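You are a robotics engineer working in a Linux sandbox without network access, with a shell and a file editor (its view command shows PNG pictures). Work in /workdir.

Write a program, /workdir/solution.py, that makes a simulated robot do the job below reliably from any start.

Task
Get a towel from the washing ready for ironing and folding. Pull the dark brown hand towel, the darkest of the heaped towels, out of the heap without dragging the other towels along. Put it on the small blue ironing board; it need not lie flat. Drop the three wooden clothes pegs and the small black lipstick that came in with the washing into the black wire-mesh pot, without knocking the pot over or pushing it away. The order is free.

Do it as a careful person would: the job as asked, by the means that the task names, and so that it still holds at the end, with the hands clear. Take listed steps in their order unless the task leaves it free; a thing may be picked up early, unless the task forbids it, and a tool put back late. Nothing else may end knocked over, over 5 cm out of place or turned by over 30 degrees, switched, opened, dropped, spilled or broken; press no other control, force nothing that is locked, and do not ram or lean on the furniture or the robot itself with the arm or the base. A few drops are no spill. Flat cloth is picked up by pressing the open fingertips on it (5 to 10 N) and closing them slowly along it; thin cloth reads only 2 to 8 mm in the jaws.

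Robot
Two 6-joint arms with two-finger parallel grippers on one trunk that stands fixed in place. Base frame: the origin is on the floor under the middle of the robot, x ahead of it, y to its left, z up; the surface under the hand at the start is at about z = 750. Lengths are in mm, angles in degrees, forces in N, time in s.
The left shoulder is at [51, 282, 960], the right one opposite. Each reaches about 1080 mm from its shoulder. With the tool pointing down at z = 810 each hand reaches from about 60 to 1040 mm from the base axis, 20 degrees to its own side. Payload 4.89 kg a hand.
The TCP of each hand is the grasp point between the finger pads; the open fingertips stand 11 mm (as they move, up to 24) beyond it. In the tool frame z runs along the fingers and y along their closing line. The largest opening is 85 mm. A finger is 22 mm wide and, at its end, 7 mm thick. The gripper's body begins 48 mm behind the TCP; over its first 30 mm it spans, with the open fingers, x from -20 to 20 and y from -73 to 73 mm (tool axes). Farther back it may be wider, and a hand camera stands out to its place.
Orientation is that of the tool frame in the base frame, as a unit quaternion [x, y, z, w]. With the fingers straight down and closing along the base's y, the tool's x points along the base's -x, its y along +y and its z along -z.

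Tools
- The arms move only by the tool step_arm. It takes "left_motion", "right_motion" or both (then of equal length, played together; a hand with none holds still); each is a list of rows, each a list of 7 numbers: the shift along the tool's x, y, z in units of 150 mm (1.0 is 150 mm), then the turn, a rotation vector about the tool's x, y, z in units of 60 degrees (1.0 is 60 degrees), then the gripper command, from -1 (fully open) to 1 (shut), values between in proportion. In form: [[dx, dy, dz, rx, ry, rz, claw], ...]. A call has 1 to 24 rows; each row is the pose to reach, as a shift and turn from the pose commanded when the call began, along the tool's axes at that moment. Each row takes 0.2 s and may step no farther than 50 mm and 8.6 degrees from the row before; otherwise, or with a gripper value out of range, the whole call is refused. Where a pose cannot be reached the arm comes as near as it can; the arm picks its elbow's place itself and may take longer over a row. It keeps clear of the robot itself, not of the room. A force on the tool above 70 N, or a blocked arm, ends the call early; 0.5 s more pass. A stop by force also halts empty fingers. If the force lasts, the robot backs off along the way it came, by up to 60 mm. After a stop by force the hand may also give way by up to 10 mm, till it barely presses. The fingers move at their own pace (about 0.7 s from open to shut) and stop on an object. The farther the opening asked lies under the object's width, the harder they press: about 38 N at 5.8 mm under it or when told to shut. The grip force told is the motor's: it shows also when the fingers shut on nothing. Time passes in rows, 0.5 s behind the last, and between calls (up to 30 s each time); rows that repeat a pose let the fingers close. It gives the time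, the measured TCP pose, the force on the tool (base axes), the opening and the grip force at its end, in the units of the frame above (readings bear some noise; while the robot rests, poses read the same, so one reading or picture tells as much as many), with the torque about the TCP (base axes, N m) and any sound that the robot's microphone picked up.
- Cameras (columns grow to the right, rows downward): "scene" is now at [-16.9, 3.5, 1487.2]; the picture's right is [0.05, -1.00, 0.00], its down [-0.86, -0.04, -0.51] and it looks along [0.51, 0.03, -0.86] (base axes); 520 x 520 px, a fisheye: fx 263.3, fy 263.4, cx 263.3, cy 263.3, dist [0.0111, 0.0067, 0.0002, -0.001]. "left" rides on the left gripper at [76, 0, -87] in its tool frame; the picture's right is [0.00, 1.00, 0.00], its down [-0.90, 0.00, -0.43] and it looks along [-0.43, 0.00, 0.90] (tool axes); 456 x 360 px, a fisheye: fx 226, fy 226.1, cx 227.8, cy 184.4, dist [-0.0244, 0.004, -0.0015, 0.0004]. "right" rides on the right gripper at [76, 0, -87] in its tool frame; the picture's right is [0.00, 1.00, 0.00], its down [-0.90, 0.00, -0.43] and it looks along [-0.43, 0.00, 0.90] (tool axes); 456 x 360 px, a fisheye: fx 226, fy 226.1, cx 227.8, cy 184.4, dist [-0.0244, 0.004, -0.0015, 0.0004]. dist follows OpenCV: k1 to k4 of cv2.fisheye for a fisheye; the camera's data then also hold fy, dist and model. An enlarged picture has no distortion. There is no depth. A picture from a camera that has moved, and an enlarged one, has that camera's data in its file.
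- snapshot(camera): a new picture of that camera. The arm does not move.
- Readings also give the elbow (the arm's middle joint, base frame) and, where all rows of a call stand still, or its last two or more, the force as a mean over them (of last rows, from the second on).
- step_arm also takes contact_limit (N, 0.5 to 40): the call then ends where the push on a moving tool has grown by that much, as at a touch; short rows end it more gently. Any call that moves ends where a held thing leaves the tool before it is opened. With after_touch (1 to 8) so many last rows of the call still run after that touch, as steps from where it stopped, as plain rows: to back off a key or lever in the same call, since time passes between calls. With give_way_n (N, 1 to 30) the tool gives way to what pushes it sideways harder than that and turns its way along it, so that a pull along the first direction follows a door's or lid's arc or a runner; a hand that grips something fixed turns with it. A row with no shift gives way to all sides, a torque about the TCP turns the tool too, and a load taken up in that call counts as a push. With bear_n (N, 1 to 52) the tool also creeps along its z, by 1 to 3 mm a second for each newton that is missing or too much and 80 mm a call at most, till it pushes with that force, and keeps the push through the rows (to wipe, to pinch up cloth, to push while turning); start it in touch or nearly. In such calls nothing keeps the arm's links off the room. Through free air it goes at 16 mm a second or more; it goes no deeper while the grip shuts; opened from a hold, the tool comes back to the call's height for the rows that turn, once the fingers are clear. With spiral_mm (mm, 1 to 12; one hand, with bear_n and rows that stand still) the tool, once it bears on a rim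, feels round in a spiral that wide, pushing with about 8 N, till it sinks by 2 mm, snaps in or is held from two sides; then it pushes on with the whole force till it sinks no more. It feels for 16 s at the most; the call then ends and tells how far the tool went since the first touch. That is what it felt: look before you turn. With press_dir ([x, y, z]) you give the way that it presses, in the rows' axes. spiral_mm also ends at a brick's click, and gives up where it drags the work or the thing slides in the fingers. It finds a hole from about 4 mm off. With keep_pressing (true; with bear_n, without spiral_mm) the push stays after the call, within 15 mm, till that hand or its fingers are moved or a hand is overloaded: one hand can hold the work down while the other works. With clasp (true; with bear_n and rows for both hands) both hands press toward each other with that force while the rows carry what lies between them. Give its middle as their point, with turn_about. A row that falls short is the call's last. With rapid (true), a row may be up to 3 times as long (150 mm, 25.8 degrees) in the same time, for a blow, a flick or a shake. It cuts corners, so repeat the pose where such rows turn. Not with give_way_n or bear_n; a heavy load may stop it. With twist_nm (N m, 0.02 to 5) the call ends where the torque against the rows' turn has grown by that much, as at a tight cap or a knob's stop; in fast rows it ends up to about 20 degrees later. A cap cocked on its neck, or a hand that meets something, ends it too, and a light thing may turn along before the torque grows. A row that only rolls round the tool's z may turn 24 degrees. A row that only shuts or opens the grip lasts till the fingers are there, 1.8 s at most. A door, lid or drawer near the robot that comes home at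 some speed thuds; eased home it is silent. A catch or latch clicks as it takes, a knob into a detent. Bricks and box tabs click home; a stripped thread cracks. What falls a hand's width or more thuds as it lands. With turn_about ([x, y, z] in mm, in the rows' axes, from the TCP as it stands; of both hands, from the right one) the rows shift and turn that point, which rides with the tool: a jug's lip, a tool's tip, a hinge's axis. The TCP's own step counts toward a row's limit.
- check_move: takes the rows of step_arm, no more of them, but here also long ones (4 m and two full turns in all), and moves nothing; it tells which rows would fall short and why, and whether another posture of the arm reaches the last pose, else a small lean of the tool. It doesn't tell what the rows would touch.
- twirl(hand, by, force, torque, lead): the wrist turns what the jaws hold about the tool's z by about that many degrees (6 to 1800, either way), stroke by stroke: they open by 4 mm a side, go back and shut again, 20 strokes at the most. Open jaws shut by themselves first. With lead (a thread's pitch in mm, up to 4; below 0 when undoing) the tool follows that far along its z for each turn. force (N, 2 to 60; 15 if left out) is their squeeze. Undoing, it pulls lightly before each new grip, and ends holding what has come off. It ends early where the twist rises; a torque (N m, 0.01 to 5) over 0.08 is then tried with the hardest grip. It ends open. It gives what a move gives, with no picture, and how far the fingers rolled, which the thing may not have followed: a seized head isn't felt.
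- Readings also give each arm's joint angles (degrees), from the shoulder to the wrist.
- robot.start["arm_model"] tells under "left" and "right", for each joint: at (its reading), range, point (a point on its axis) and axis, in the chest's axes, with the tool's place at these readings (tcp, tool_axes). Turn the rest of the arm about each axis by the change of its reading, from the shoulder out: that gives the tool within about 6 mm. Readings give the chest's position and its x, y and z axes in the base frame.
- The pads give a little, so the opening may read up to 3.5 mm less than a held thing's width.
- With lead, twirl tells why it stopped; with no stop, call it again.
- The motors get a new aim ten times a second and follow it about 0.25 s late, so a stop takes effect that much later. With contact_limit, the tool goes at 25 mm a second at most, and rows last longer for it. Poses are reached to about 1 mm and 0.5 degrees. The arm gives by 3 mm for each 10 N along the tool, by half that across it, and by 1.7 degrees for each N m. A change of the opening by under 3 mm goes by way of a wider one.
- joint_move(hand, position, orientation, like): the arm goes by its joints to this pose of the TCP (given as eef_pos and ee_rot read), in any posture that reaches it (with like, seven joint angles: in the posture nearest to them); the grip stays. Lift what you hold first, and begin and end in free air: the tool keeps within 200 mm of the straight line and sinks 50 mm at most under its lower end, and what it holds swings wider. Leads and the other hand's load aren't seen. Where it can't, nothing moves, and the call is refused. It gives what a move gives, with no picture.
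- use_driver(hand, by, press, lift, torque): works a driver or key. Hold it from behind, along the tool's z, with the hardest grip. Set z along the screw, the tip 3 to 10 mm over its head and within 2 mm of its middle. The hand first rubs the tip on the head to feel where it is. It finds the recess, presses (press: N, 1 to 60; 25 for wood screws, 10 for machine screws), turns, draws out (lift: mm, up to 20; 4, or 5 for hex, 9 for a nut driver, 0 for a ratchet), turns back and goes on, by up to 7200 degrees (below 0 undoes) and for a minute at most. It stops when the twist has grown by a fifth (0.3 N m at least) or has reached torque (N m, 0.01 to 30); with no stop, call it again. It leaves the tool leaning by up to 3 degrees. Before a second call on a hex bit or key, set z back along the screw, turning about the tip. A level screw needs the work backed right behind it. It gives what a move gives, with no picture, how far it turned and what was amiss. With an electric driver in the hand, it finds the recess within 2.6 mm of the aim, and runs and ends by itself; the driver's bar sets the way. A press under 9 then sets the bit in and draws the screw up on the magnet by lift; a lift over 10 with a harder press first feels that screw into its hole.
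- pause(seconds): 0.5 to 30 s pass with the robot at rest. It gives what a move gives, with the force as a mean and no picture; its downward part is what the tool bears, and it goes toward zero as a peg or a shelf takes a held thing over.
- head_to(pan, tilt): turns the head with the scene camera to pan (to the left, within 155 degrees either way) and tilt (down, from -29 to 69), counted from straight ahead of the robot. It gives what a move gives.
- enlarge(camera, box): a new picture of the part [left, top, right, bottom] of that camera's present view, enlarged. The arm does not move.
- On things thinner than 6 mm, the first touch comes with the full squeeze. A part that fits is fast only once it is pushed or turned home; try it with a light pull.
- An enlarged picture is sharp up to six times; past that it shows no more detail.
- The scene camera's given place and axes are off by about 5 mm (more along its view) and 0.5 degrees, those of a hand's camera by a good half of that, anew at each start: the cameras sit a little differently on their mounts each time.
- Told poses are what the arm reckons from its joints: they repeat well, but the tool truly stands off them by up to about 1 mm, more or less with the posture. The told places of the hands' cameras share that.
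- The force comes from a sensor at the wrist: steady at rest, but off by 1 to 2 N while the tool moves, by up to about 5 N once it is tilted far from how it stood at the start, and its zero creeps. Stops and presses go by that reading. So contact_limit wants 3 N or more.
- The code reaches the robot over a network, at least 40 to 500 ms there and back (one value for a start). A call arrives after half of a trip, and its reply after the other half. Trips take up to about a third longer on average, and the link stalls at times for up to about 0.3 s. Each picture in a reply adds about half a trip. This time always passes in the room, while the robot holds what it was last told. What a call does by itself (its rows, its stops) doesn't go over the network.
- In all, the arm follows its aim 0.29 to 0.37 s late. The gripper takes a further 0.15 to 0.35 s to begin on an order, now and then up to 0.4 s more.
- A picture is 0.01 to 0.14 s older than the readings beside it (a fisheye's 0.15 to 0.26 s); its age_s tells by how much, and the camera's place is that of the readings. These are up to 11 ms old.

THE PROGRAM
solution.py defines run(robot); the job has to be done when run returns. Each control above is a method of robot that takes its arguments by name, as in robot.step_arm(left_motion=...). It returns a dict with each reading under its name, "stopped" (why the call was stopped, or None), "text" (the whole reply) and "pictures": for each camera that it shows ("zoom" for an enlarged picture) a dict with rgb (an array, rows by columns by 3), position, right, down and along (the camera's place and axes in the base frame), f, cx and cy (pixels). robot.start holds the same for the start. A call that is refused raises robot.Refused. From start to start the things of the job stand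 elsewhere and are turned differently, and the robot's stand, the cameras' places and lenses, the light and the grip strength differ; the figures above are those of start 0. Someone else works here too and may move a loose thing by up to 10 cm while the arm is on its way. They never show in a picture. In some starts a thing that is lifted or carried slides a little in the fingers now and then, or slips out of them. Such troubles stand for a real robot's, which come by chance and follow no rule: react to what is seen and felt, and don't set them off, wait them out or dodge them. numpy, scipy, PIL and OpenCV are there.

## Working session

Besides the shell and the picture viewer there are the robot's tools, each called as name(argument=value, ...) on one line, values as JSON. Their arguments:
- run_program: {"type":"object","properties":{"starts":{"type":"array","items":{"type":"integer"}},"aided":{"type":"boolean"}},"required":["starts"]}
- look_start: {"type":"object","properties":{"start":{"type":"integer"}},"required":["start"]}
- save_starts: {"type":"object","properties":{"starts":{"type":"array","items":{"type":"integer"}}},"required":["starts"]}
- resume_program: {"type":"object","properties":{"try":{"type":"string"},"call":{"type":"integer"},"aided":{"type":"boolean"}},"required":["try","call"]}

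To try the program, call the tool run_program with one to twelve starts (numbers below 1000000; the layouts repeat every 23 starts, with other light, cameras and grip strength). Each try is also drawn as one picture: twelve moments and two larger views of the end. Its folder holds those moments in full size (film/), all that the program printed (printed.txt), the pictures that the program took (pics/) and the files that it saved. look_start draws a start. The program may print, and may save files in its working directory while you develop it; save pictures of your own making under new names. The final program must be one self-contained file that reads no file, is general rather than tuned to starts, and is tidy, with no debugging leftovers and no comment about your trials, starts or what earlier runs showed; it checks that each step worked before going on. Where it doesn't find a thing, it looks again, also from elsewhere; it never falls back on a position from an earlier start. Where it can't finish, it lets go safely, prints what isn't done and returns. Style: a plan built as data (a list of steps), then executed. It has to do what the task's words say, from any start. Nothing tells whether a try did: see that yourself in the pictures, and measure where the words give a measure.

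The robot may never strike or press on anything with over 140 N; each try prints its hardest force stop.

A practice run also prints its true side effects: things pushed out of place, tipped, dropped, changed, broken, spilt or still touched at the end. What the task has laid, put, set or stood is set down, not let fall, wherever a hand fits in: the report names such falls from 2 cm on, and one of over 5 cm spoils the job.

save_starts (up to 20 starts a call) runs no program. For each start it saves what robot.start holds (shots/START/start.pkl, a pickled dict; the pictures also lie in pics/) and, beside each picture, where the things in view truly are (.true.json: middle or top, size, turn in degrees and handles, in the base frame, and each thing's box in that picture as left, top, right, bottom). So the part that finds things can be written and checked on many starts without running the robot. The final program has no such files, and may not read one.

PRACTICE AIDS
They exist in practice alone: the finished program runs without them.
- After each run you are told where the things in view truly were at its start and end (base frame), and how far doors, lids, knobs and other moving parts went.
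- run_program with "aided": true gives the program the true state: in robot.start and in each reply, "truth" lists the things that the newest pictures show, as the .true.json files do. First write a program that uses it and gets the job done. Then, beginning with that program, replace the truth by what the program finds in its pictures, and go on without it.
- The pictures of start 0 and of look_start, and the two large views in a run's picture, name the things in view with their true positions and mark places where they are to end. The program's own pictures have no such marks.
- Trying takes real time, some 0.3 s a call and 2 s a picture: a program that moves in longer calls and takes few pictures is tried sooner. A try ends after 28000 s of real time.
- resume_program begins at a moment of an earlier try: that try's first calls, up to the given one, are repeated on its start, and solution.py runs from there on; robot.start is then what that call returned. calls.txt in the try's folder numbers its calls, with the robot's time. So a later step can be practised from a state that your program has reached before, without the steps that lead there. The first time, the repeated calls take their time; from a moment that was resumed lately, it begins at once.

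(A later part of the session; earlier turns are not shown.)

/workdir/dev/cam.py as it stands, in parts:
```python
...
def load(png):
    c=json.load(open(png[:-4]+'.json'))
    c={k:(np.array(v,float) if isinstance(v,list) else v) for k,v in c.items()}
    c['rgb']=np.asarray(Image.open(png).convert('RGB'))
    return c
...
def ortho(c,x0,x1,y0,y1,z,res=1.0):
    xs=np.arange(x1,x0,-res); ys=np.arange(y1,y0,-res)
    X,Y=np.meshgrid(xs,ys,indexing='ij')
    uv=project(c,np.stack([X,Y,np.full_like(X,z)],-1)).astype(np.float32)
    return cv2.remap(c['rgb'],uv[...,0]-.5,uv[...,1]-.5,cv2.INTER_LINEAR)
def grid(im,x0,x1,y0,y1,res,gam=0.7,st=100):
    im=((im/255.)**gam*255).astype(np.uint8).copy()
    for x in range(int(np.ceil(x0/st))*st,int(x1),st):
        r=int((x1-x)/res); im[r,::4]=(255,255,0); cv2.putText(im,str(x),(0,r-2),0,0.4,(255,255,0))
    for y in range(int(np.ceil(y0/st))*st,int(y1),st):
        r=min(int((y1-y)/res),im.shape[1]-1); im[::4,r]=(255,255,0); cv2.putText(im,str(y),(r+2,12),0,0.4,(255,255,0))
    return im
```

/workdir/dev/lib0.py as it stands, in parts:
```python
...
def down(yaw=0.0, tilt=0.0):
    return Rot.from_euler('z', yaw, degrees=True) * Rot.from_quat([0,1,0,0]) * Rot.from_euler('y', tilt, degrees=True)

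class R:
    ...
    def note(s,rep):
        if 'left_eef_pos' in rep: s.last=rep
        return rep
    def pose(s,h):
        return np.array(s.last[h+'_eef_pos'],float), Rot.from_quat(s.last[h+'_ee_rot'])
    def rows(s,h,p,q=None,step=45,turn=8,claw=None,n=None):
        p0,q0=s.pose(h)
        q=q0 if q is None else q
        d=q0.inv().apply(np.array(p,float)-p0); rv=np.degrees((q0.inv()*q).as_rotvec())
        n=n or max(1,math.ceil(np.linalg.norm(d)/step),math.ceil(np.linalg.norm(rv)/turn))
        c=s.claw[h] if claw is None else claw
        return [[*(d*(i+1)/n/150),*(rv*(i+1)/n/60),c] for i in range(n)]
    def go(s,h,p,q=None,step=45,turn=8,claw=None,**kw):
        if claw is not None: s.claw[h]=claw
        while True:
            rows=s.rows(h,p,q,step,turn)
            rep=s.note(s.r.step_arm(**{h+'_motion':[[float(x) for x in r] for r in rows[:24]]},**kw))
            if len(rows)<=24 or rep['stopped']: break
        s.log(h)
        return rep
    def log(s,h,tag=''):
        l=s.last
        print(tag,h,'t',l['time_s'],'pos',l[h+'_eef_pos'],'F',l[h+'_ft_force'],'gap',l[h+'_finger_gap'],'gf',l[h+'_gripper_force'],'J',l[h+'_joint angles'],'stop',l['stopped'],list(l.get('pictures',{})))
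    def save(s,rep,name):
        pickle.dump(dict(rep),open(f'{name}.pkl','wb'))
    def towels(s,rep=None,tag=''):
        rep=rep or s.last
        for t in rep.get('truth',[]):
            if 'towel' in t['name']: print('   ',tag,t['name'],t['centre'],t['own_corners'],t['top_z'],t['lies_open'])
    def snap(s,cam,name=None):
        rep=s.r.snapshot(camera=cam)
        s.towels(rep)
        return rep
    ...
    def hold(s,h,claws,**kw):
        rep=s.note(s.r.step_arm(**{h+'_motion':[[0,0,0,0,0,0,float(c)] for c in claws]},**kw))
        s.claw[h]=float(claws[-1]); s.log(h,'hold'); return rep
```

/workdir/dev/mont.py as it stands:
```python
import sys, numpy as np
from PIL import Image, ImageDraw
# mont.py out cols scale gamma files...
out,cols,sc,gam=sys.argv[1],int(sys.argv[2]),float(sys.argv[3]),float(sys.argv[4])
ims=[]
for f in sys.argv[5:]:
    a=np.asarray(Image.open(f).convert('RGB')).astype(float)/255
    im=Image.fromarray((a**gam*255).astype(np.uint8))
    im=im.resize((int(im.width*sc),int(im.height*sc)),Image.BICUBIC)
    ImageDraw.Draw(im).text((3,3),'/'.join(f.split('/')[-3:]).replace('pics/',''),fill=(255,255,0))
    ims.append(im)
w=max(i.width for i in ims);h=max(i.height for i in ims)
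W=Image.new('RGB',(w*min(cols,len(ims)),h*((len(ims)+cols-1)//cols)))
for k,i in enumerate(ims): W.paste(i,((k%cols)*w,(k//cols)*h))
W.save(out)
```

View /workdir/v/m.png

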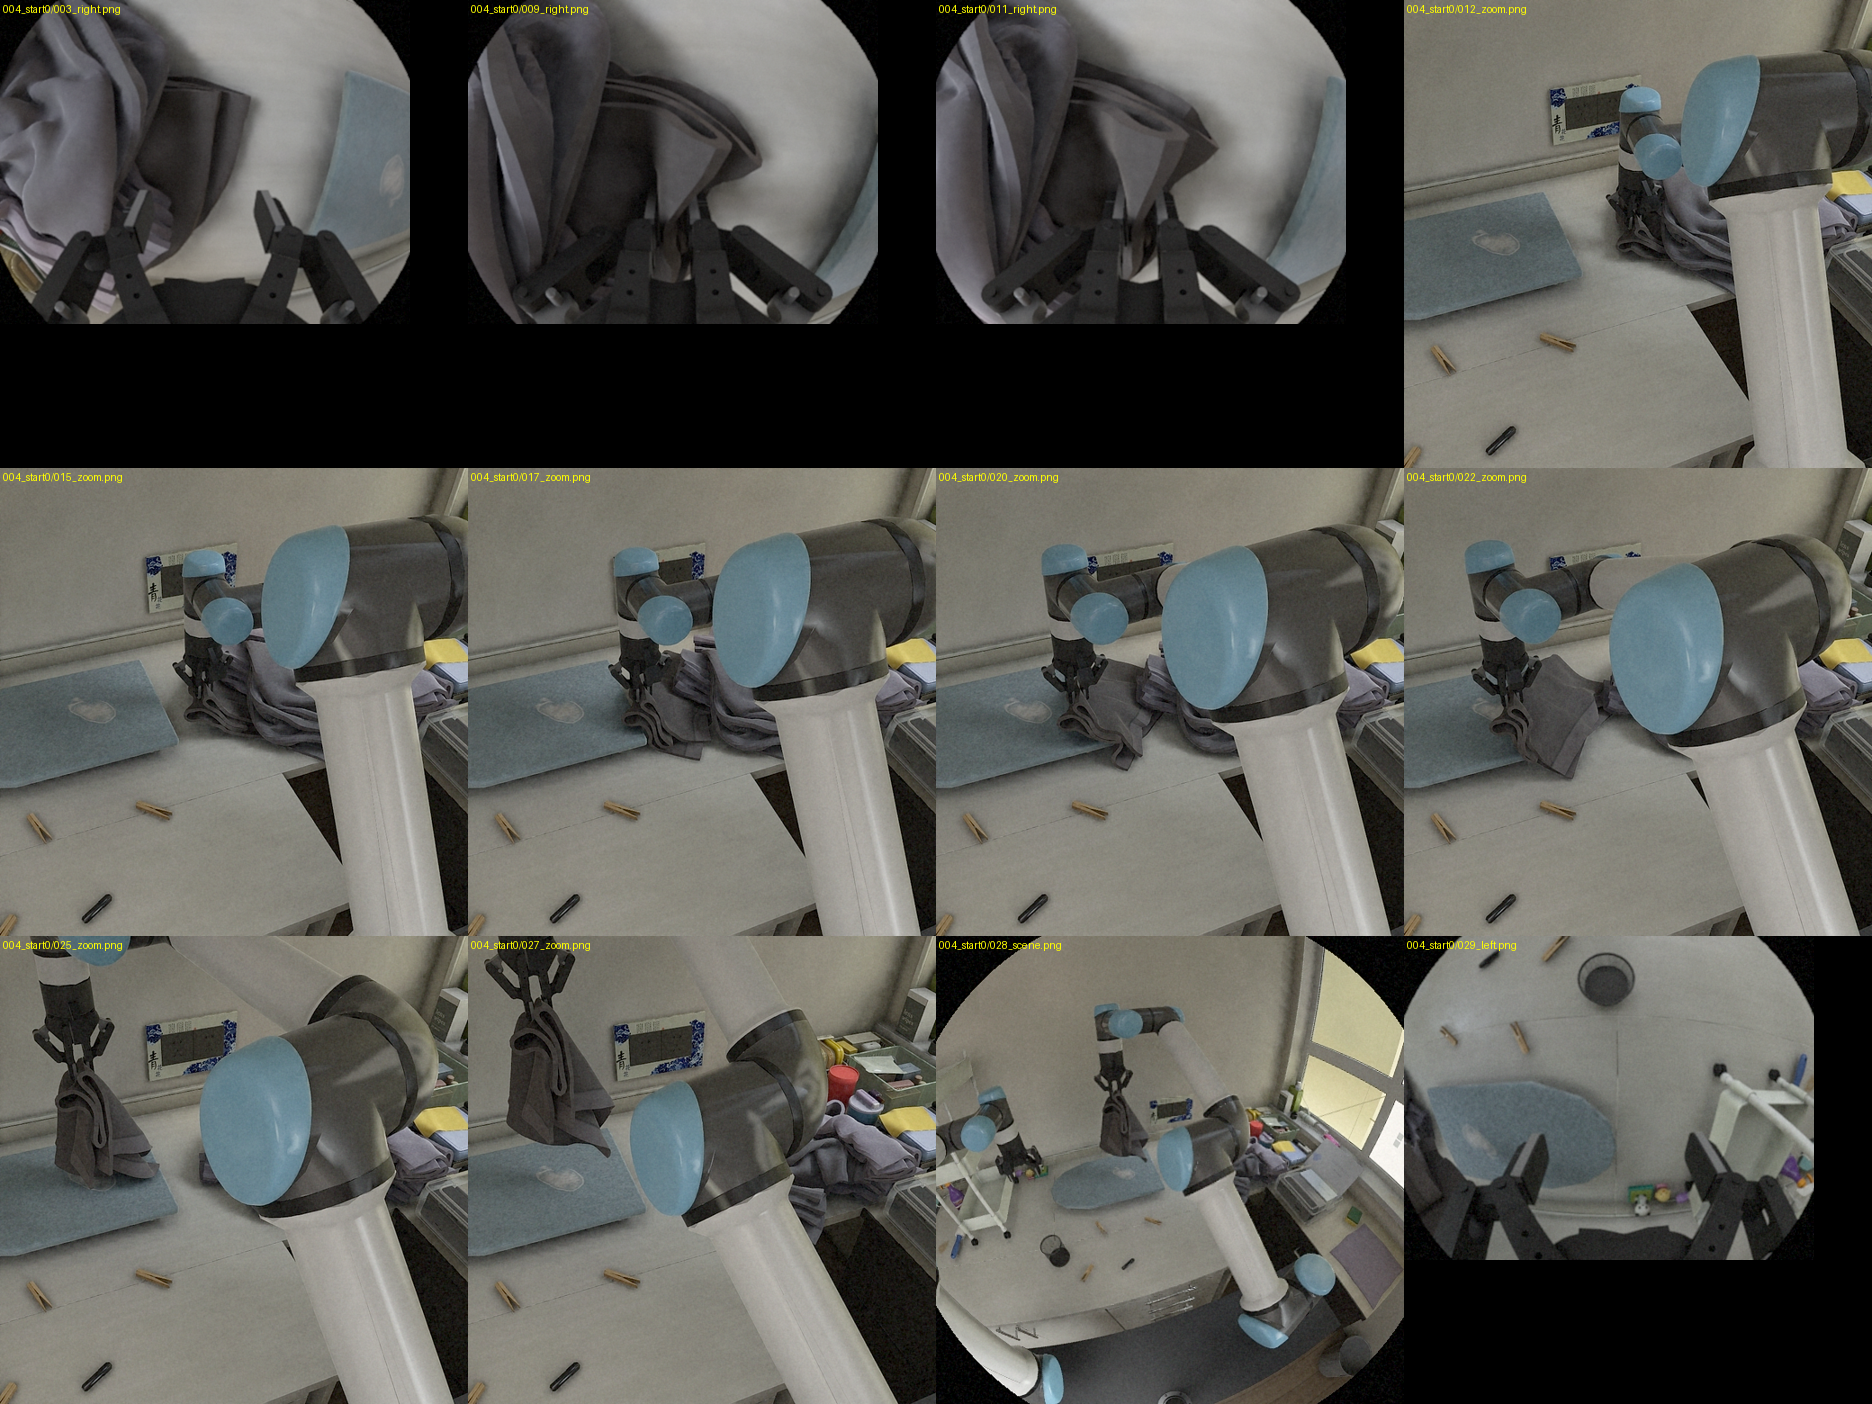

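```bash
cd /workdir; python3 -c "
import pickle
for s in range(40):
    d=pickle.load(open(f'shots/{s}/start.pkl','rb')); print(s,d['head pan, tilt'],end='; ')
"
cat >> dev/lib0.py <<'E'
    def path(s,h,pts,step=20,claw=None,**kw):
        p0,q0=s.pose(h); rows=[]; pa,qa=p0,q0
        c=s.claw[h]
        for pb,qb in pts:
            pb=np.array(pb,float); rv=(qa.inv()*qb).as_rotvec()
            n=max(1,math.ceil(np.linalg.norm(pb-pa)/step),math.ceil(np.degrees(np.linalg.norm(rv))/6))
            for i in range(1,n+1):
                p=pa+(pb-pa)*i/n; q=qa*Rot.from_rotvec(rv*i/n)
                rows.append([float(x) for x in [*(q0.inv().apply(p-p0)/150),*(np.degrees((q0.inv()*q).as_rotvec())/60),c]])
            pa,qa=pb,qb
        rep=s.note(s.r.step_arm(**{h+'_motion':rows},**kw)); s.log(h); s.towels(rep); return rep
E
cat > dev/e3.py <<'E'
def run(robot):
    b=R(robot); h='right'
    V={2.9:1,-20.7:2,-18.5:3}[robot.start['head pan, tilt'][0]]
    o=np.array([t['centre'] for t in robot.start['truth'] if 'dark brown' in t['name']][0])-[838,-501,763]
    b.go(h,o+[775,-405,900],down(0),claw=-0.6); b.snap(h)
    b.go(h,o+[775,-405,805],down(0))
    rep=b.go(h,o+[775,-405,760],down(0),step=5,contact_limit=4)
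    rep=b.hold(h,[-0.6]*2+list(np.linspace(-0.6,1,10))+[1]*3,bear_n=7)
    p=b.pose(h)[0]
    if V==1: P=[([0,0,120],0),([0,0,240],-10),([0,20,380],-25)]
    if V==2: P=[([0,-20,120],0),([10,-100,240],-10),([20,-130,400],-30)]
    if V==3: P=[([-60,0,100],0),([-130,-20,200],0),([-190,-20,360],0)]
    for d,t in P:
        b.path(h,[(p+d,down(0,t))],step=15)
    b.snap('left')
    b.path(h,[(o+[780,-200,1190],down(0,-25))],step=30)
    b.snap(h)
    b.note(robot.head_to(pan=-20,tilt=42)); b.snap('scene')
E
cat dev/lib0.py dev/e3.py > solution.py
```

```text
0 [2.9, 59.3]; 1 [-18.5, 43.6]; 2 [-13.9, 67.0]; 3 [-5.1, 30.3]; 4 [14.3, 46.6]; 5 [-15.8, 63.3]; 6 [-13.7, 34.8]; 7 [2.1, 50.2]; 8 [-5.2, 55.2]; 9 [-19.2, 55.8]; 10 [-6.3, 65.2]; 11 [5.8, 27.5]; 12 [-14.7, 48.0]; 13 [-22.8, 45.4]; 14 [11.0, 31.9]; 15 [12.6, 68.8]; 16 [2.0, 28.7]; 17 [-6.7, 34.5]; 18 [-4.5, 67.7]; 19 [-17.8, 60.8]; 20 [7.3, 65.7]; 21 [3.3, 34.8]; 22 [8.7, 34.1]; 23 [-20.7, 35.7]; 24 [-1.9, 45.4]; 25 [-10.5, 31.0]; 26 [11.9, 42.5]; 27 [7.6, 61.4]; 28 [10.2, 35.7]; 29 [-9.9, 47.9]; 30 [12.9, 65.6]; 31 [-5.0, 28.7]; 32 [-2.9, 30.5]; 33 [14.6, 60.5]; 34 [-2.1, 35.6]; 35 [-1.1, 68.4]; 36 [-22.9, 56.7]; 37 [0.5, 44.5]; 38 [-6.0, 58.8]; 39 [-2.4, 45.8]; 
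```

run_program(starts=[0,23,1], aided=true)

```text
start 0: the program ran to its end; ended at 25 s after 13 calls; force stops 0; side effects: hand towel dark is still touched; picture: runs/005_start0/film.png
truly, at the start (base frame, mm): dark brown hand towel middle [838.0, -501.0, 763.0], its own corners [[921.0, -634.0, 753.0], [636.0, -534.0, 754.0], [686.0, -584.0, 754.0], [899.0, -659.0, 759.0]], 27% lying open; table ironing board top [820.0, -40.0, 800.0], turned -90.0 degrees; clothes peg middle [554.0, -149.0, 755.0], turned -133.0 degrees; pen pot middle [494.0, 240.0, 799.0], turned 124.0 degrees; clothes peg middle [402.0, 139.0, 755.0], turned 138.0 degrees; clothes peg middle [586.0, 59.0, 755.0], turned -159.0 degrees; black lipstick middle [397.0, -7.0, 757.0], turned -62.0 degrees; clothes peg jaw middle [552.0, -139.0, 755.0], turned to -0.0 degrees (shut 0.0, open 17.0); clothes peg jaw middle [589.0, 68.0, 755.0], turned to -0.0 degrees (shut 0.0, open 17.0); trolley castor middle [657.0, 483.0, 778.0], turned to 0.0 degrees (shut 0.0, open 360.0); trolley wheel middle [652.0, 483.0, 765.0], turned to 0.0 degrees (shut 0.0, open 360.0); clothes peg jaw middle [411.0, 141.0, 755.0], turned to -0.0 degrees (shut 0.0, open 17.0); cream trolley middle [838.0, 575.0, 1132.0], turned -90.0 degrees; table ironing board middle [820.0, 10.0, 775.0], turned -90.0 degrees; slate grey hand towel middle [716.0, -573.0, 816.0], its own corners [[870.0, -529.0, 837.0], [518.0, -546.0, 735.0], [559.0, -687.0, 819.0], [889.0, -715.0, 753.0]], 26% lying open
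truly, at the end (base frame, mm): dark brown hand towel middle [818.0, -205.0, 1054.0], its own corners [[839.0, -258.0, 849.0], [773.0, -153.0, 971.0], [758.0, -214.0, 999.0], [864.0, -246.0, 880.0]], 9% lying open; table ironing board top [820.0, -40.0, 800.0], turned -90.0 degrees; clothes peg middle [554.0, -149.0, 755.0], turned -133.0 degrees; pen pot middle [494.0, 240.0, 799.0], turned 124.0 degrees; clothes peg middle [402.0, 139.0, 755.0], turned 138.0 degrees; clothes peg middle [586.0, 59.0, 755.0], turned -159.0 degrees; black lipstick middle [397.0, -7.0, 757.0], turned -62.0 degrees; clothes peg jaw middle [589.0, 68.0, 755.0], turned to -0.0 degrees (shut 0.0, open 17.0); trolley castor middle [657.0, 483.0, 778.0], turned to 0.0 degrees (shut 0.0, open 360.0); trolley wheel middle [652.0, 483.0, 765.0], turned to 0.0 degrees (shut 0.0, open 360.0); clothes peg jaw middle [411.0, 141.0, 755.0], turned to -0.0 degrees (shut 0.0, open 17.0); cream trolley middle [838.0, 575.0, 1132.0], turned -90.0 degrees; table ironing board middle [820.0, 10.0, 775.0], turned -90.0 degrees
truly, parts that move: clothes peg jaw turns from 0 (shut) to 17 (open) degrees: -0 at the start, -0 to -0 on the way, -0 at the end; clothes peg jaw turns from 0 (shut) to 17 (open) degrees: -0 at the start, -0 to -0 on the way, -0 at the end; trolley castor turns from 0 (shut) to 360 (open) degrees: 0 at the start, 0 to 0 on the way, 0 at the end; trolley wheel turns from 0 (shut) to 360 (open) degrees: 0 at the start, 0 to 0 on the way, 0 at the end; clothes peg jaw turns from 0 (shut) to 17 (open) degrees: -0 at the start, -0 to -0 on the way, -0 at the end
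.0, 753.0]] 893.0 0.25
     dark mauve bath towel [741.0, -637.0, 794.0] [[913.0, -489.0, 787.0], [585.0, -786.0, 753.0], [529.0, -709.0, 808.0], [847.0, -463.0, 905.0]] 905.0 0.11
     mauve grey bath towel [786.0, -715.0, 822.0] [[948.0, -511.0, 803.0], [533.0, -766.0, 811.0], [579.0, -838.0, 812.0], [929.0, -509.0, 879.0]] 890.0 0.13
 right t 16.8 pos [775.9, -407.3, 1030.2] F [0.1, -0.2, -1.9] gap 14.1 gf 34.0 J [-10.5, 25.2, 0.0, 78.5, 113.5, 87.8, -10.5] stop None []
     dark brown hand towel [820.0, -415.0, 891.0] [[874.0, -544.0, 753.0], [722.0, -339.0, 825.0], [711.0, -386.0, 854.0], [882.0, -518.0, 759.0]] 1038.0 0.13
     slate grey hand towel [712.0, -571.0, 810.0] [[854.0, -520.0, 838.0], [518.0, -546.0, 735.0], [559.0, -688.0, 819.0], [881.0, -697.0, 753.0]] 888.0 0.24
     dark mauve bath towel [739.0, -632.0, 791.0] [[898.0, -443.0, 816.0], [585.0, -786.0, 753.0], [529.0, -709.0, 808.0], [839.0, -503.0, 909.0]] 909.0 0.11
     mauve grey bath towel [787.0, -712.0, 815.0] [[917.0, -491.0, 765.0], [533.0, -767.0, 811.0], [580.0, -838.0, 814.0], [937.0, -505.0, 837.0]] 890.0 0.13
 right t 19.7 pos [775.5, -386.0, 1170.1] F [-0.3, -0.4, -0.2] gap 14.1 gf 33.6 J [-9.4, 16.0, 0.0, 77.0, 117.7, 86.2, -8.5] stop None []
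     dark brown hand towel [814.0, -387.0, 1034.0] [[831.0, -435.0, 828.0], [768.0, -334.0, 952.0], [754.0, -398.0, 979.0], [861.0, -419.0, 859.0]] 1181.0 0.09
     slate grey hand towel [714.0, -563.0, 804.0] [[863.0, -501.0, 816.0], [518.0, -548.0, 734.0], [559.0, -688.0, 819.0], [881.0, -697.0, 753.0]] 866.0 0.26
     dark brown hand towel [812.0, -390.0, 1034.0] [[830.0, -436.0, 828.0], [768.0, -334.0, 953.0], [753.0, -400.0, 979.0], [859.0, -428.0, 859.0]] 1181.0 0.09
     slate grey hand towel [714.0, -563.0, 804.0] [[863.0, -501.0, 816.0], [518.0, -548.0, 734.0], [559.0, -688.0, 819.0], [881.0, -697.0, 753.0]] 866.0 0.26
 right t 22.4 pos [780.0, -200.2, 1190.0] F [0.3, -0.8, -0.8] gap 14.1 gf 33.7 J [7.9, 21.9, 0.0, 66.3, 113.2, 93.5, 7.2] stop None []
     dark brown hand towel [817.0, -203.0, 1054.0] [[842.0, -246.0, 847.0], [773.0, -149.0, 972.0], [757.0, -214.0, 999.0], [867.0, -237.0, 879.0]] 1201.0 0.09
     dark brown hand towel [817.0, -210.0, 1054.0] [[833.0, -272.0, 852.0], [771.0, -162.0, 969.0], [758.0, -217.0, 999.0], [861.0, -258.0, 882.0]] 1201.0 0.09
     dark brown hand towel [817.0, -201.0, 1053.0] [[836.0, -243.0, 847.0], [773.0, -143.0, 974.0], [758.0, -208.0, 999.0], [859.0, -233.0, 878.0]] 1201.0 0.09

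start 23: the program ran to its end; ended at 24 s after 13 calls; force stops 0; side effects: hand towel dark is still touched; picture: runs/005_start23/film.png
truly, at the start (base frame, mm): dark brown hand towel middle [838.0, -501.0, 763.0], its own corners [[921.0, -634.0, 753.0], [636.0, -534.0, 754.0], [686.0, -584.0, 754.0], [899.0, -659.0, 759.0]], 27% lying open; table ironing board top [820.0, -40.0, 800.0], turned -90.0 degrees; clothes peg middle [554.0, -149.0, 755.0], turned -133.0 degrees; pen pot middle [494.0, 240.0, 799.0], turned 124.0 degrees; clothes peg middle [402.0, 139.0, 755.0], turned 138.0 degrees; clothes peg middle [586.0, 59.0, 755.0], turned -159.0 degrees; black lipstick middle [397.0, -7.0, 757.0], turned -62.0 degrees; clothes peg jaw middle [552.0, -139.0, 755.0], turned to -0.0 degrees (shut 0.0, open 17.0); clothes peg jaw middle [589.0, 68.0, 755.0], turned to -0.0 degrees (shut 0.0, open 17.0); trolley castor middle [657.0, 483.0, 778.0], turned to 0.0 degrees (shut 0.0, open 360.0); clothes peg jaw middle [411.0, 141.0, 755.0], turned to -0.0 degrees (shut 0.0, open 17.0); trolley wheel middle [652.0, 483.0, 765.0], turned to 0.0 degrees (shut 0.0, open 360.0); cream trolley middle [838.0, 575.0, 1132.0], turned -90.0 degrees; table ironing board middle [820.0, 10.0, 775.0], turned -90.0 degrees
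truly, at the end (base frame, mm): dark brown hand towel middle [820.0, -198.0, 1057.0], its own corners [[792.0, -176.0, 849.0], [744.0, -140.0, 988.0], [749.0, -246.0, 1004.0], [833.0, -162.0, 879.0]], 9% lying open; table ironing board top [820.0, -40.0, 800.0], turned -90.0 degrees; clothes peg middle [554.0, -149.0, 755.0], turned -133.0 degrees; pen pot middle [494.0, 240.0, 799.0], turned 124.0 degrees; clothes peg middle [402.0, 139.0, 755.0], turned 138.0 degrees; clothes peg middle [586.0, 59.0, 755.0], turned -159.0 degrees; black lipstick middle [397.0, -7.0, 757.0], turned -62.0 degrees; clothes peg jaw middle [589.0, 68.0, 755.0], turned to -0.0 degrees (shut 0.0, open 17.0); trolley castor middle [657.0, 483.0, 778.0], turned to 0.0 degrees (shut 0.0, open 360.0); clothes peg jaw middle [411.0, 141.0, 755.0], turned to -0.0 degrees (shut 0.0, open 17.0); trolley wheel middle [652.0, 483.0, 765.0], turned to 0.0 degrees (shut 0.0, open 360.0); cream trolley middle [838.0, 575.0, 1132.0], turned -90.0 degrees; table ironing board middle [820.0, 10.0, 775.0], turned -90.0 degrees
truly, parts that move: clothes peg jaw turns from 0 (shut) to 17 (open) degrees: -0 at the start, -0 to -0 on the way, -0 at the end; clothes peg jaw turns from 0 (shut) to 17 (open) degrees: -0 at the start, -0 to -0 on the way, -0 at the end; trolley castor turns from 0 (shut) to 360 (open) degrees: 0 at the start, 0 to 0 on the way, 0 at the end; clothes peg jaw turns from 0 (shut) to 17 (open) degrees: -0 at the start, -0 to -0 on the way, -0 at the end; trolley wheel turns from 0 (shut) to 360 (open) degrees: 0 at the start, 0 to 0 on the way, 0 at the end
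1
     slate grey hand towel [720.0, -593.0, 821.0] [[868.0, -564.0, 859.0], [526.0, -526.0, 745.0], [559.0, -687.0, 819.0], [882.0, -703.0, 752.0]] 912.0 0.22
     dark mauve bath towel [743.0, -643.0, 799.0] [[905.0, -486.0, 847.0], [585.0, -786.0, 753.0], [528.0, -709.0, 808.0], [867.0, -575.0, 931.0]] 931.0 0.1
     mauve grey bath towel [789.0, -719.0, 817.0] [[933.0, -505.0, 779.0], [533.0, -766.0, 811.0], [580.0, -838.0, 813.0], [951.0, -532.0, 879.0]] 890.0 0.13
 right t 19.3 pos [796.6, -536.3, 1188.8] F [-0.3, 0.3, -3.0] gap 16.0 gf 24.1 J [-23.0, 18.1, 0.0, 73.8, 119.8, 78.7, -20.2] stop None []
     dark brown hand towel [841.0, -532.0, 1059.0] [[811.0, -489.0, 854.0], [768.0, -467.0, 992.0], [777.0, -580.0, 1002.0], [858.0, -490.0, 883.0]] 1204.0 0.1
     slate grey hand towel [722.0, -571.0, 805.0] [[872.0, -522.0, 816.0], [524.0, -528.0, 745.0], [559.0, -687.0, 819.0], [882.0, -703.0, 752.0]] 871.0 0.25
     mauve grey bath towel [788.0, -717.0, 815.0] [[914.0, -502.0, 754.0], [533.0, -766.0, 811.0], [580.0, -838.0, 813.0], [939.0, -515.0, 842.0]] 890.0 0.13
     dark mauve bath towel [743.0, -631.0, 783.0] [[907.0, -434.0, 754.0], [585.0, -786.0, 753.0], [528.0, -709.0, 808.0], [852.0, -431.0, 823.0]] 846.0 0.12
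     dark brown hand towel [841.0, -532.0, 1059.0] [[811.0, -488.0, 854.0], [768.0, -466.0, 993.0], [777.0, -579.0, 1002.0], [857.0, -490.0, 883.0]] 1204.0 0.1
     slate grey hand towel [722.0, -571.0, 805.0] [[872.0, -522.0, 816.0], [524.0, -528.0, 745.0], [559.0, -687.0, 819.0], [882.0, -703.0, 752.0]] 871.0 0.25
     mauve grey bath towel [788.0, -717.0, 815.0] [[914.0, -502.0, 754.0], [533.0, -766.0, 811.0], [580.0, -838.0, 813.0], [939.0, -515.0, 842.0]] 890.0 0.13
     dark mauve bath towel [743.0, -631.0, 783.0] [[907.0, -434.0, 754.0], [585.0, -786.0, 753.0], [528.0, -709.0, 808.0], [852.0, -431.0, 823.0]] 846.0 0.12
 right t 22.4 pos [779.5, -200.2, 1188.6] F [0.9, -0.7, -2.9] gap 16.0 gf 24.9 J [7.9, 22.0, 0.0, 66.3, 113.0, 93.5, 7.0] stop None []
     dark brown hand towel [818.0, -193.0, 1056.0] [[785.0, -162.0, 850.0], [737.0, -138.0, 990.0], [749.0, -242.0, 1003.0], [827.0, -148.0, 880.0]] 1201.0 0.09
     dark brown hand towel [818.0, -195.0, 1056.0] [[786.0, -171.0, 850.0], [739.0, -143.0, 988.0], [749.0, -247.0, 1004.0], [826.0, -154.0, 879.0]] 1201.0 0.09
     dark brown hand towel [820.0, -199.0, 1057.0] [[793.0, -176.0, 849.0], [744.0, -140.0, 988.0], [749.0, -245.0, 1004.0], [834.0, -164.0, 879.0]] 1202.0 0.09

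start 1: the program ran to its end; ended at 24 s after 13 calls; force stops 0; side effects: hand towel dark is still touched; picture: runs/005_start1/film.png
truly, at the start (base frame, mm): dark brown hand towel middle [888.0, -501.0, 763.0], its own corners [[971.0, -634.0, 753.0], [686.0, -534.0, 754.0], [736.0, -584.0, 754.0], [949.0, -659.0, 759.0]], 27% lying open; table ironing board top [870.0, -40.0, 800.0], turned -90.0 degrees; clothes peg middle [527.0, -238.0, 755.0], turned 11.0 degrees; pen pot middle [529.0, 317.0, 799.0], turned 3.0 degrees; clothes peg middle [460.0, 130.0, 755.0], turned 69.0 degrees; clothes peg middle [569.0, -88.0, 755.0], turned -24.0 degrees; black lipstick middle [586.0, 208.0, 757.0], turned -124.0 degrees; clothes peg jaw middle [523.0, -246.0, 755.0], turned to -0.0 degrees (shut 0.0, open 17.0); clothes peg jaw middle [561.0, -93.0, 755.0], turned to -0.0 degrees (shut 0.0, open 17.0); clothes peg jaw middle [465.0, 122.0, 755.0], turned to -0.0 degrees (shut 0.0, open 17.0)
truly, at the end (base frame, mm): dark brown hand towel middle [867.0, -199.0, 1054.0], its own corners [[877.0, -262.0, 850.0], [810.0, -124.0, 986.0], [805.0, -200.0, 1000.0], [896.0, -233.0, 877.0]], 9% lying open; table ironing board top [870.0, -40.0, 800.0], turned -90.0 degrees; clothes peg middle [527.0, -238.0, 755.0], turned 11.0 degrees; pen pot middle [529.0, 317.0, 799.0], turned 3.0 degrees; clothes peg middle [460.0, 130.0, 755.0], turned 69.0 degrees; clothes peg middle [569.0, -88.0, 755.0], turned -24.0 degrees; black lipstick middle [586.0, 208.0, 757.0], turned -124.0 degrees; clothes peg jaw middle [465.0, 122.0, 755.0], turned to -0.0 degrees (shut 0.0, open 17.0); table ironing board middle [870.0, 10.0, 775.0], turned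 -90.0 degrees
truly, parts that move: clothes peg jaw turns from 0 (shut) to 17 (open) degrees: -0 at the start, -0 to -0 on the way, -0 at the end; clothes peg jaw turns from 0 (shut) to 17 (open) degrees: -0 at the start, -0 to -0 on the way, -0 at the end; clothes peg jaw turns from 0 (shut) to 17 (open) degrees: -0 at the start, -0 to -0 on the way, -0 at the end; top white drawer unit drawer slides from 0 (shut) to 475 (open) mm: 0 at the start, 0 to 0 on the way, 0 at the end; clothes peg jaw turns from 0 (shut) to 17 (open) degrees: -0 at the start, -0 to -0 on the way, -0 at the end
.0, 868.0]] 890.0 0.14
 right t 16.1 pos [697.1, -426.2, 990.6] F [0.7, 0.2, -2.7] gap 13.9 gf 33.7 J [-12.7, 20.8, 0.0, 87.7, 108.4, 89.9, -12.8] stop None []
     dark brown hand towel [757.0, -428.0, 856.0] [[896.0, -544.0, 754.0], [619.0, -378.0, 787.0], [630.0, -428.0, 811.0], [890.0, -516.0, 761.0]] 1003.0 0.15
     slate grey hand towel [739.0, -574.0, 816.0] [[862.0, -500.0, 841.0], [569.0, -568.0, 712.0], [609.0, -690.0, 820.0], [924.0, -677.0, 753.0]] 900.0 0.23
     dark mauve bath towel [771.0, -627.0, 793.0] [[842.0, -410.0, 812.0], [635.0, -786.0, 753.0], [579.0, -711.0, 808.0], [842.0, -459.0, 902.0]] 902.0 0.11
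     mauve grey bath towel [833.0, -704.0, 809.0] [[926.0, -471.0, 758.0], [583.0, -770.0, 812.0], [632.0, -837.0, 813.0], [970.0, -489.0, 816.0]] 890.0 0.14
 right t 19.2 pos [635.8, -425.7, 1149.4] F [-0.1, 0.0, -1.5] gap 13.9 gf 33.3 J [-13.9, 9.3, 0.0, 78.9, 88.1, 90.2, -13.9] stop None []
     dark brown hand towel [659.0, -422.0, 1004.0] [[717.0, -435.0, 804.0], [560.0, -395.0, 942.0], [553.0, -434.0, 975.0], [730.0, -448.0, 824.0]] 1164.0 0.09
     slate grey hand towel [740.0, -565.0, 808.0] [[867.0, -487.0, 819.0], [568.0, -568.0, 712.0], [609.0, -690.0, 820.0], [924.0, -677.0, 753.0]] 876.0 0.24
     dark mauve bath towel [771.0, -623.0, 784.0] [[836.0, -400.0, 754.0], [635.0, -786.0, 753.0], [579.0, -711.0, 808.0], [830.0, -407.0, 828.0]] 848.0 0.12
     dark brown hand towel [659.0, -423.0, 1004.0] [[717.0, -434.0, 804.0], [560.0, -400.0, 942.0], [552.0, -434.0, 975.0], [730.0, -448.0, 824.0]] 1165.0 0.09
     slate grey hand towel [740.0, -565.0, 808.0] [[867.0, -487.0, 819.0], [568.0, -568.0, 712.0], [609.0, -690.0, 820.0], [924.0, -677.0, 753.0]] 877.0 0.24
     dark mauve bath towel [771.0, -623.0, 784.0] [[836.0, -400.0, 754.0], [635.0, -786.0, 753.0], [579.0, -711.0, 808.0], [830.0, -407.0, 828.0]] 848.0 0.12
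 right t 22.2 pos [829.2, -199.5, 1191.9] F [-0.3, -0.2, -0.9] gap 13.9 gf 33.0 J [7.3, 29.4, 0.0, 54.9, 109.2, 93.0, 6.4] stop None []
     dark brown hand towel [875.0, -198.0, 1055.0] [[913.0, -258.0, 853.0], [811.0, -133.0, 983.0], [804.0, -201.0, 1001.0], [937.0, -232.0, 881.0]] 1202.0 0.1
     dark brown hand towel [873.0, -201.0, 1054.0] [[911.0, -267.0, 854.0], [812.0, -145.0, 978.0], [804.0, -203.0, 1001.0], [930.0, -240.0, 880.0]] 1201.0 0.09
     dark brown hand towel [867.0, -201.0, 1054.0] [[873.0, -268.0, 851.0], [810.0, -118.0, 988.0], [804.0, -201.0, 1001.0], [895.0, -238.0, 877.0]] 1201.0 0.09
```

```bash
cd /workdir; for s in 0 23 1; do echo == $s; ls -l --time-style=full-iso runs/005_start$s/film.png;  head -22 runs/005_start$s/printed.txt | cut -c1-150 | grep -v '^    '; done; python3 dev/mont.py v/m.png 3 1.0 0.7 $(ls runs/005_start*/pics/*right.png runs/005_start*/pics/*scene.png | grep -v 000_)
```

```text
== 0
-rw-r--r-- 1 agent agent 887305 1970-01-01 00:00:00.000000000 +0000 runs/005_start0/film.png
 right t 2.4 pos [775.2, -404.9, 900.6] F [-0.8, 0.5, 0.4] gap 68.5 gf 0.0 J [-9.6, 35.5, 0.0, 79.2, 114.6, 89.9, -9.6] stop None []
 right t 4.3 pos [774.5, -404.8, 804.5] F [-0.9, 0.0, 0.9] gap 68.5 gf 0.1 J [-9.6, 42.0, 0.0, 83.9, 125.8, 89.9, -9.6] stop None []
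 right t 6.4 pos [775.7, -406.2, 785.1] F [-1.2, 0.1, 3.5] gap 68.5 gf 0.3 J [-9.6, 43.6, 0.0, 84.3, 128.0, 90.3, -9.5] stop stopped in row 7 (right h
hold right t 11.5 pos [775.9, -406.8, 790.5] F [1.1, -3.8, 7.0] gap 14.7 gf 35.6 J [-9.6, 43.3, 0.0, 84.0, 127.4, 90.5, -9.5] stop None []
 right t 14.0 pos [774.9, -406.1, 907.3] F [-0.1, -1.1, -1.7] gap 14.4 gf 35.0 J [-9.7, 35.1, 0.0, 78.6, 113.5, 89.9, -10.0] stop None []
 right t 16.8 pos [775.9, -407.3, 1030.2] F [0.1, -0.2, -1.9] gap 14.1 gf 34.0 J [-10.5, 25.2, 0.0, 78.5, 113.5, 87.8, -10.5] stop None []
 right t 19.7 pos [775.5, -386.0, 1170.1] F [-0.3, -0.4, -0.2] gap 14.1 gf 33.6 J [-9.4, 16.0, 0.0, 77.0, 117.7, 86.2, -8.5] stop None []
== 23
-rw-r--r-- 1 agent agent 900558 1970-01-01 00:00:00.000000000 +0000 runs/005_start23/film.png
 right t 2.3 pos [774.6, -404.9, 899.9] F [-0.4, 0.4, -0.3] gap 68.5 gf 0.0 J [-9.6, 35.5, 0.0, 79.2, 114.5, 89.9, -9.6] stop None []
 right t 3.6 pos [775.1, -405.1, 804.8] F [0.2, 0.0, -0.1] gap 68.5 gf 0.1 J [-9.6, 42.0, 0.0, 83.8, 125.9, 90.1, -9.6] stop None []
 right t 5.6 pos [776.4, -405.6, 783.9] F [-0.5, 0.2, 2.4] gap 68.5 gf 0.7 J [-9.5, 43.8, 0.0, 84.2, 128.3, 90.4, -9.5] stop stopped in row 7 (right h
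hold right t 11.2 pos [776.4, -406.8, 789.4] F [0.9, -4.7, 7.4] gap 17.2 gf 26.8 J [-9.6, 43.4, 0.0, 84.1, 127.7, 90.3, -9.6] stop None []
 right t 13.7 pos [776.4, -426.6, 905.3] F [1.2, -0.2, -3.2] gap 16.4 gf 25.2 J [-11.4, 35.5, 0.0, 78.2, 113.2, 89.7, -11.3] stop None []
 right t 16.4 pos [785.7, -505.7, 1030.2] F [0.0, 0.5, -3.6] gap 16.4 gf 24.9 J [-18.4, 27.1, 0.0, 75.8, 112.7, 86.8, -18.1] stop None []
 right t 19.3 pos [796.6, -536.3, 1188.8] F [-0.3, 0.3, -3.0] gap 16.0 gf 24.1 J [-23.0, 18.1, 0.0, 73.8, 119.8, 78.7, -20.2] stop None []
== 1
-rw-r--r-- 1 agent agent 765737 1970-01-01 00:00:00.000000000 +0000 runs/005_start1/film.png
 right t 2.7 pos [825.4, -405.7, 899.8] F [0.2, 0.6, -0.1] gap 68.4 gf 0.1 J [-9.0, 42.2, 0.0, 67.6, 109.6, 89.9, -9.0] stop None []
 right t 4.0 pos [824.4, -403.8, 804.8] F [-0.3, -0.3, 0.2] gap 68.4 gf 0.0 J [-8.9, 47.7, 0.0, 72.9, 120.8, 90.0, -8.8] stop None []
 right t 5.9 pos [825.7, -404.8, 784.9] F [-0.1, 0.6, 2.4] gap 68.4 gf 0.1 J [-8.9, 49.3, 0.0, 73.2, 122.8, 90.2, -8.8] stop stopped in row 7 (right h
hold right t 11.4 pos [826.5, -406.2, 789.9] F [1.4, -3.7, 7.3] gap 14.8 gf 34.3 J [-9.0, 49.1, 0.0, 72.7, 122.0, 90.3, -8.6] stop None []
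 right t 13.7 pos [765.2, -406.1, 885.8] F [0.9, -0.6, -2.5] gap 13.9 gf 34.2 J [-9.9, 35.1, 0.0, 82.2, 117.2, 89.6, -10.0] stop None []
 right t 16.1 pos [697.1, -426.2, 990.6] F [0.7, 0.2, -2.7] gap 13.9 gf 33.7 J [-12.7, 20.8, 0.0, 87.7, 108.4, 89.9, -12.8] stop None []
 right t 19.2 pos [635.8, -425.7, 1149.4] F [-0.1, 0.0, -1.5] gap 13.9 gf 33.3 J [-13.9, 9.3, 0.0, 78.9, 88.1, 90.2, -13.9] stop None []
```

View /workdir/v/m.png

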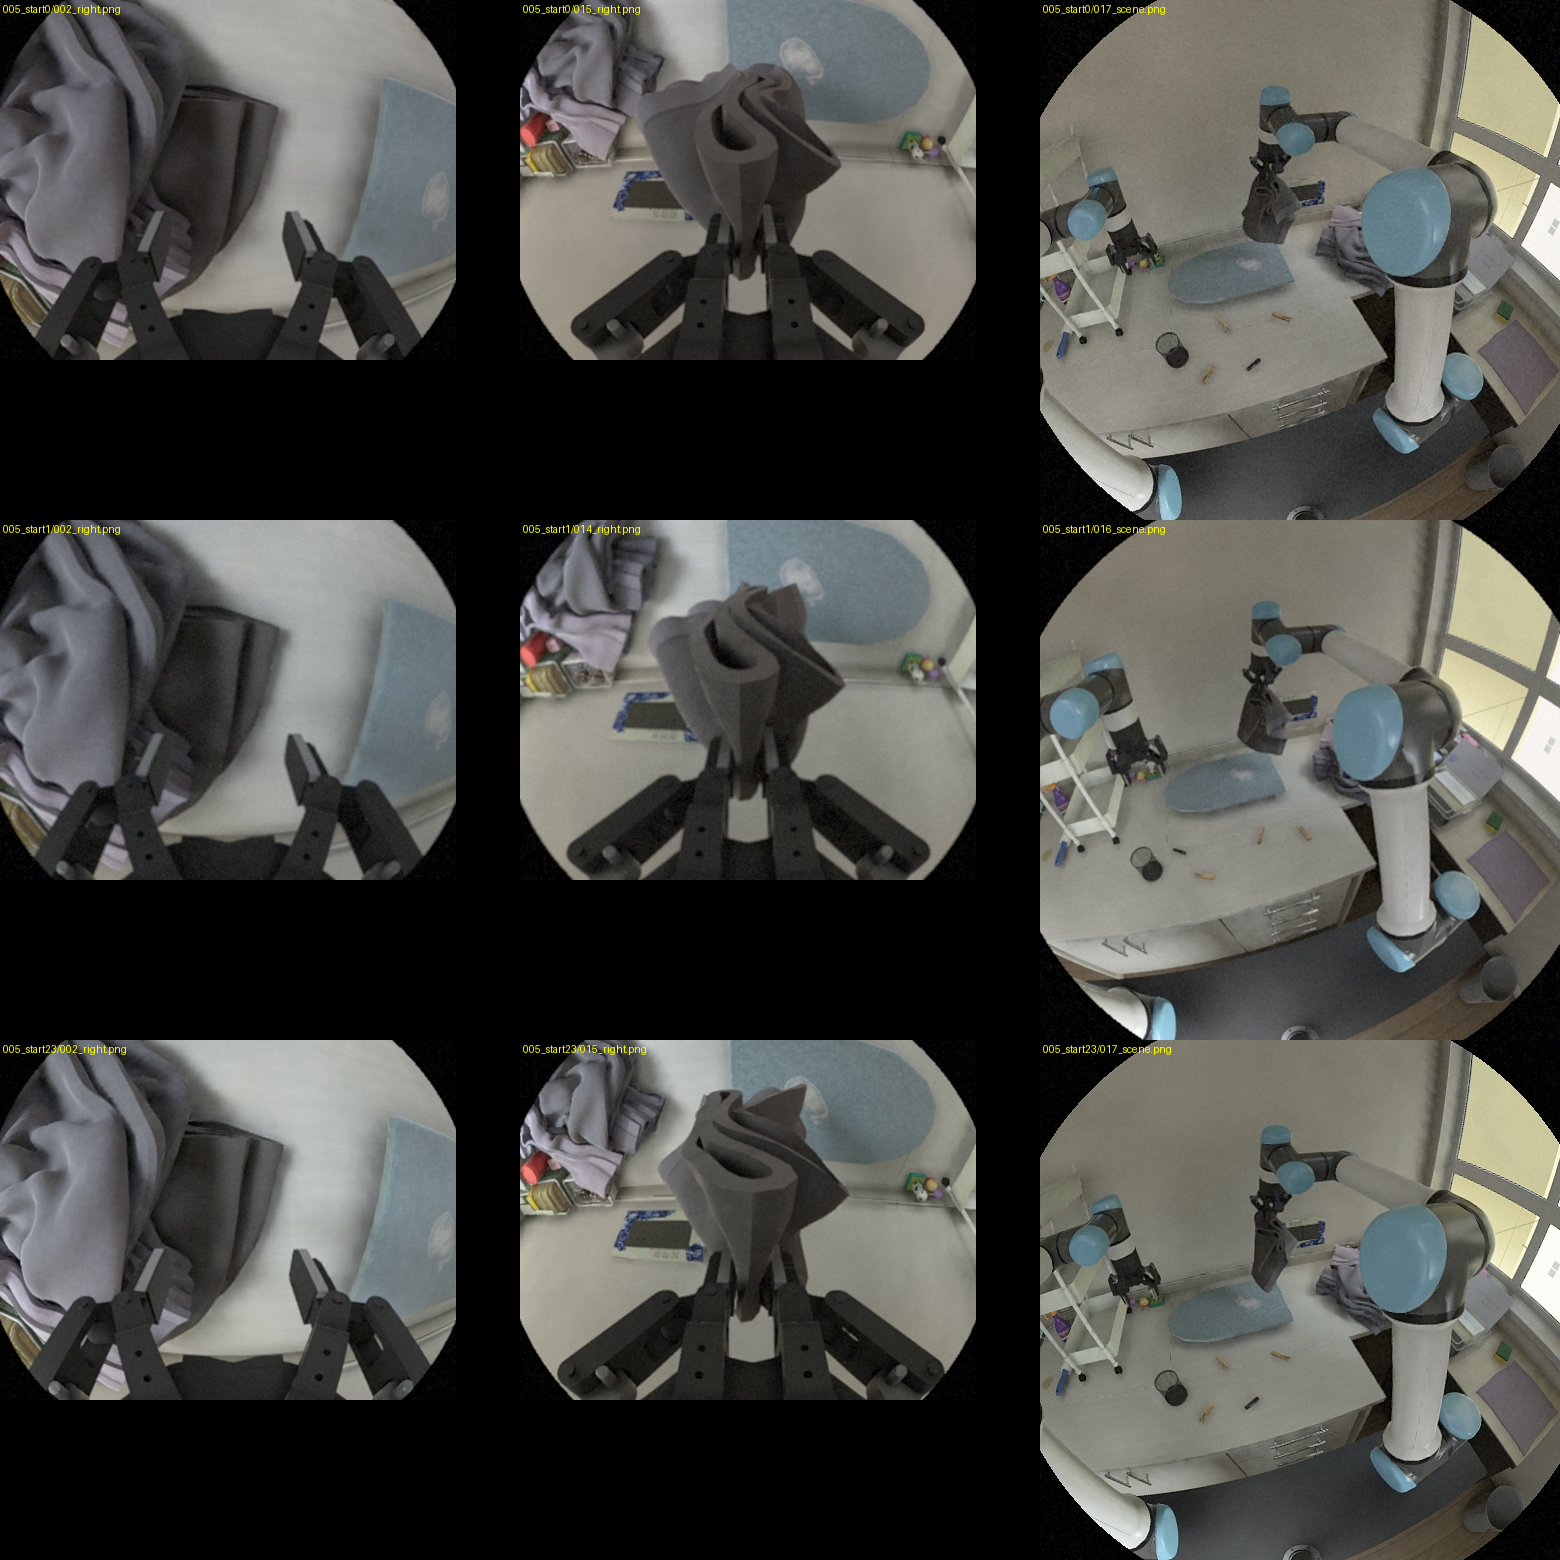

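```bash
cd /workdir; python3 -c "
import sys; sys.path.insert(0,'dev')
from cam import *
B=(200,1150,-900,1000)
ims=[]
for s in [2,3,9,11,13,18]:
    c=load(f'shots/{s}/pics/000_scene.png')
    ims.append(grid(ortho(c,*B,750,2),*B,2,st=200))
Image.fromarray(np.vstack([np.hstack(ims[i:i+2]) for i in (0,2,4)])).save('v/m.png')
"
python3 - <<'E'
import json,glob,collections
N=collections.defaultdict(list)
for f in glob.glob('/workdir/shots/*/pics/*.true.json'):
    for t in json.load(open(f))['things']:
        N[t['name']].append(t.get('centre',t.get('top')))
import numpy as np
for k,v in N.items(): print(k,len(v),np.min(v,0),np.max(v,0))
E
```

```text
dark brown hand towel 120 [ 838. -501.  763.] [ 938. -401.  763.]
table ironing board 153 [820. -40. 775.] [920. 110. 800.]
clothes peg 360 [ 380. -292.  755.] [732. 348. 755.]
pen pot 120 [383. 162. 799.] [705. 460. 799.]
black lipstick 120 [396.  -7. 757.] [698. 415. 757.]
clothes peg jaw 330 [ 381. -293.  755.] [740. 349. 755.]
cream trolley 36 [ 838.  575. 1132.] [ 938.  625. 1132.]
trolley castor 63 [657. 483. 778.] [757. 717. 778.]
trolley wheel 60 [652. 483. 765.] [752. 717. 765.]
slate grey hand towel 27 [ 716. -573.  816.] [ 816. -473.  816.]
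dark mauve bath towel 6 [ 793. -644.  792.] [ 843. -594.  792.]Traceback (most recent call last):
  File "<string>", line 8, in <module>
    ims.append(grid(ortho(c,*B,750,2),*B,2,st=200))
               ~~~~^^^^^^^^^^^^^^^^^^^^^^^^^^^^^^^
  File "/workdir/dev/cam.py", line 24, in grid
    r=int((x1-x)/res); im[r,::4]=(255,255,0); cv2.putText(im,str(x),(0,r-2),0,0.4,(255,255,0))
                       ~~^^^^^^^
IndexError: index 475 is out of bounds for axis 0 with size 475
```

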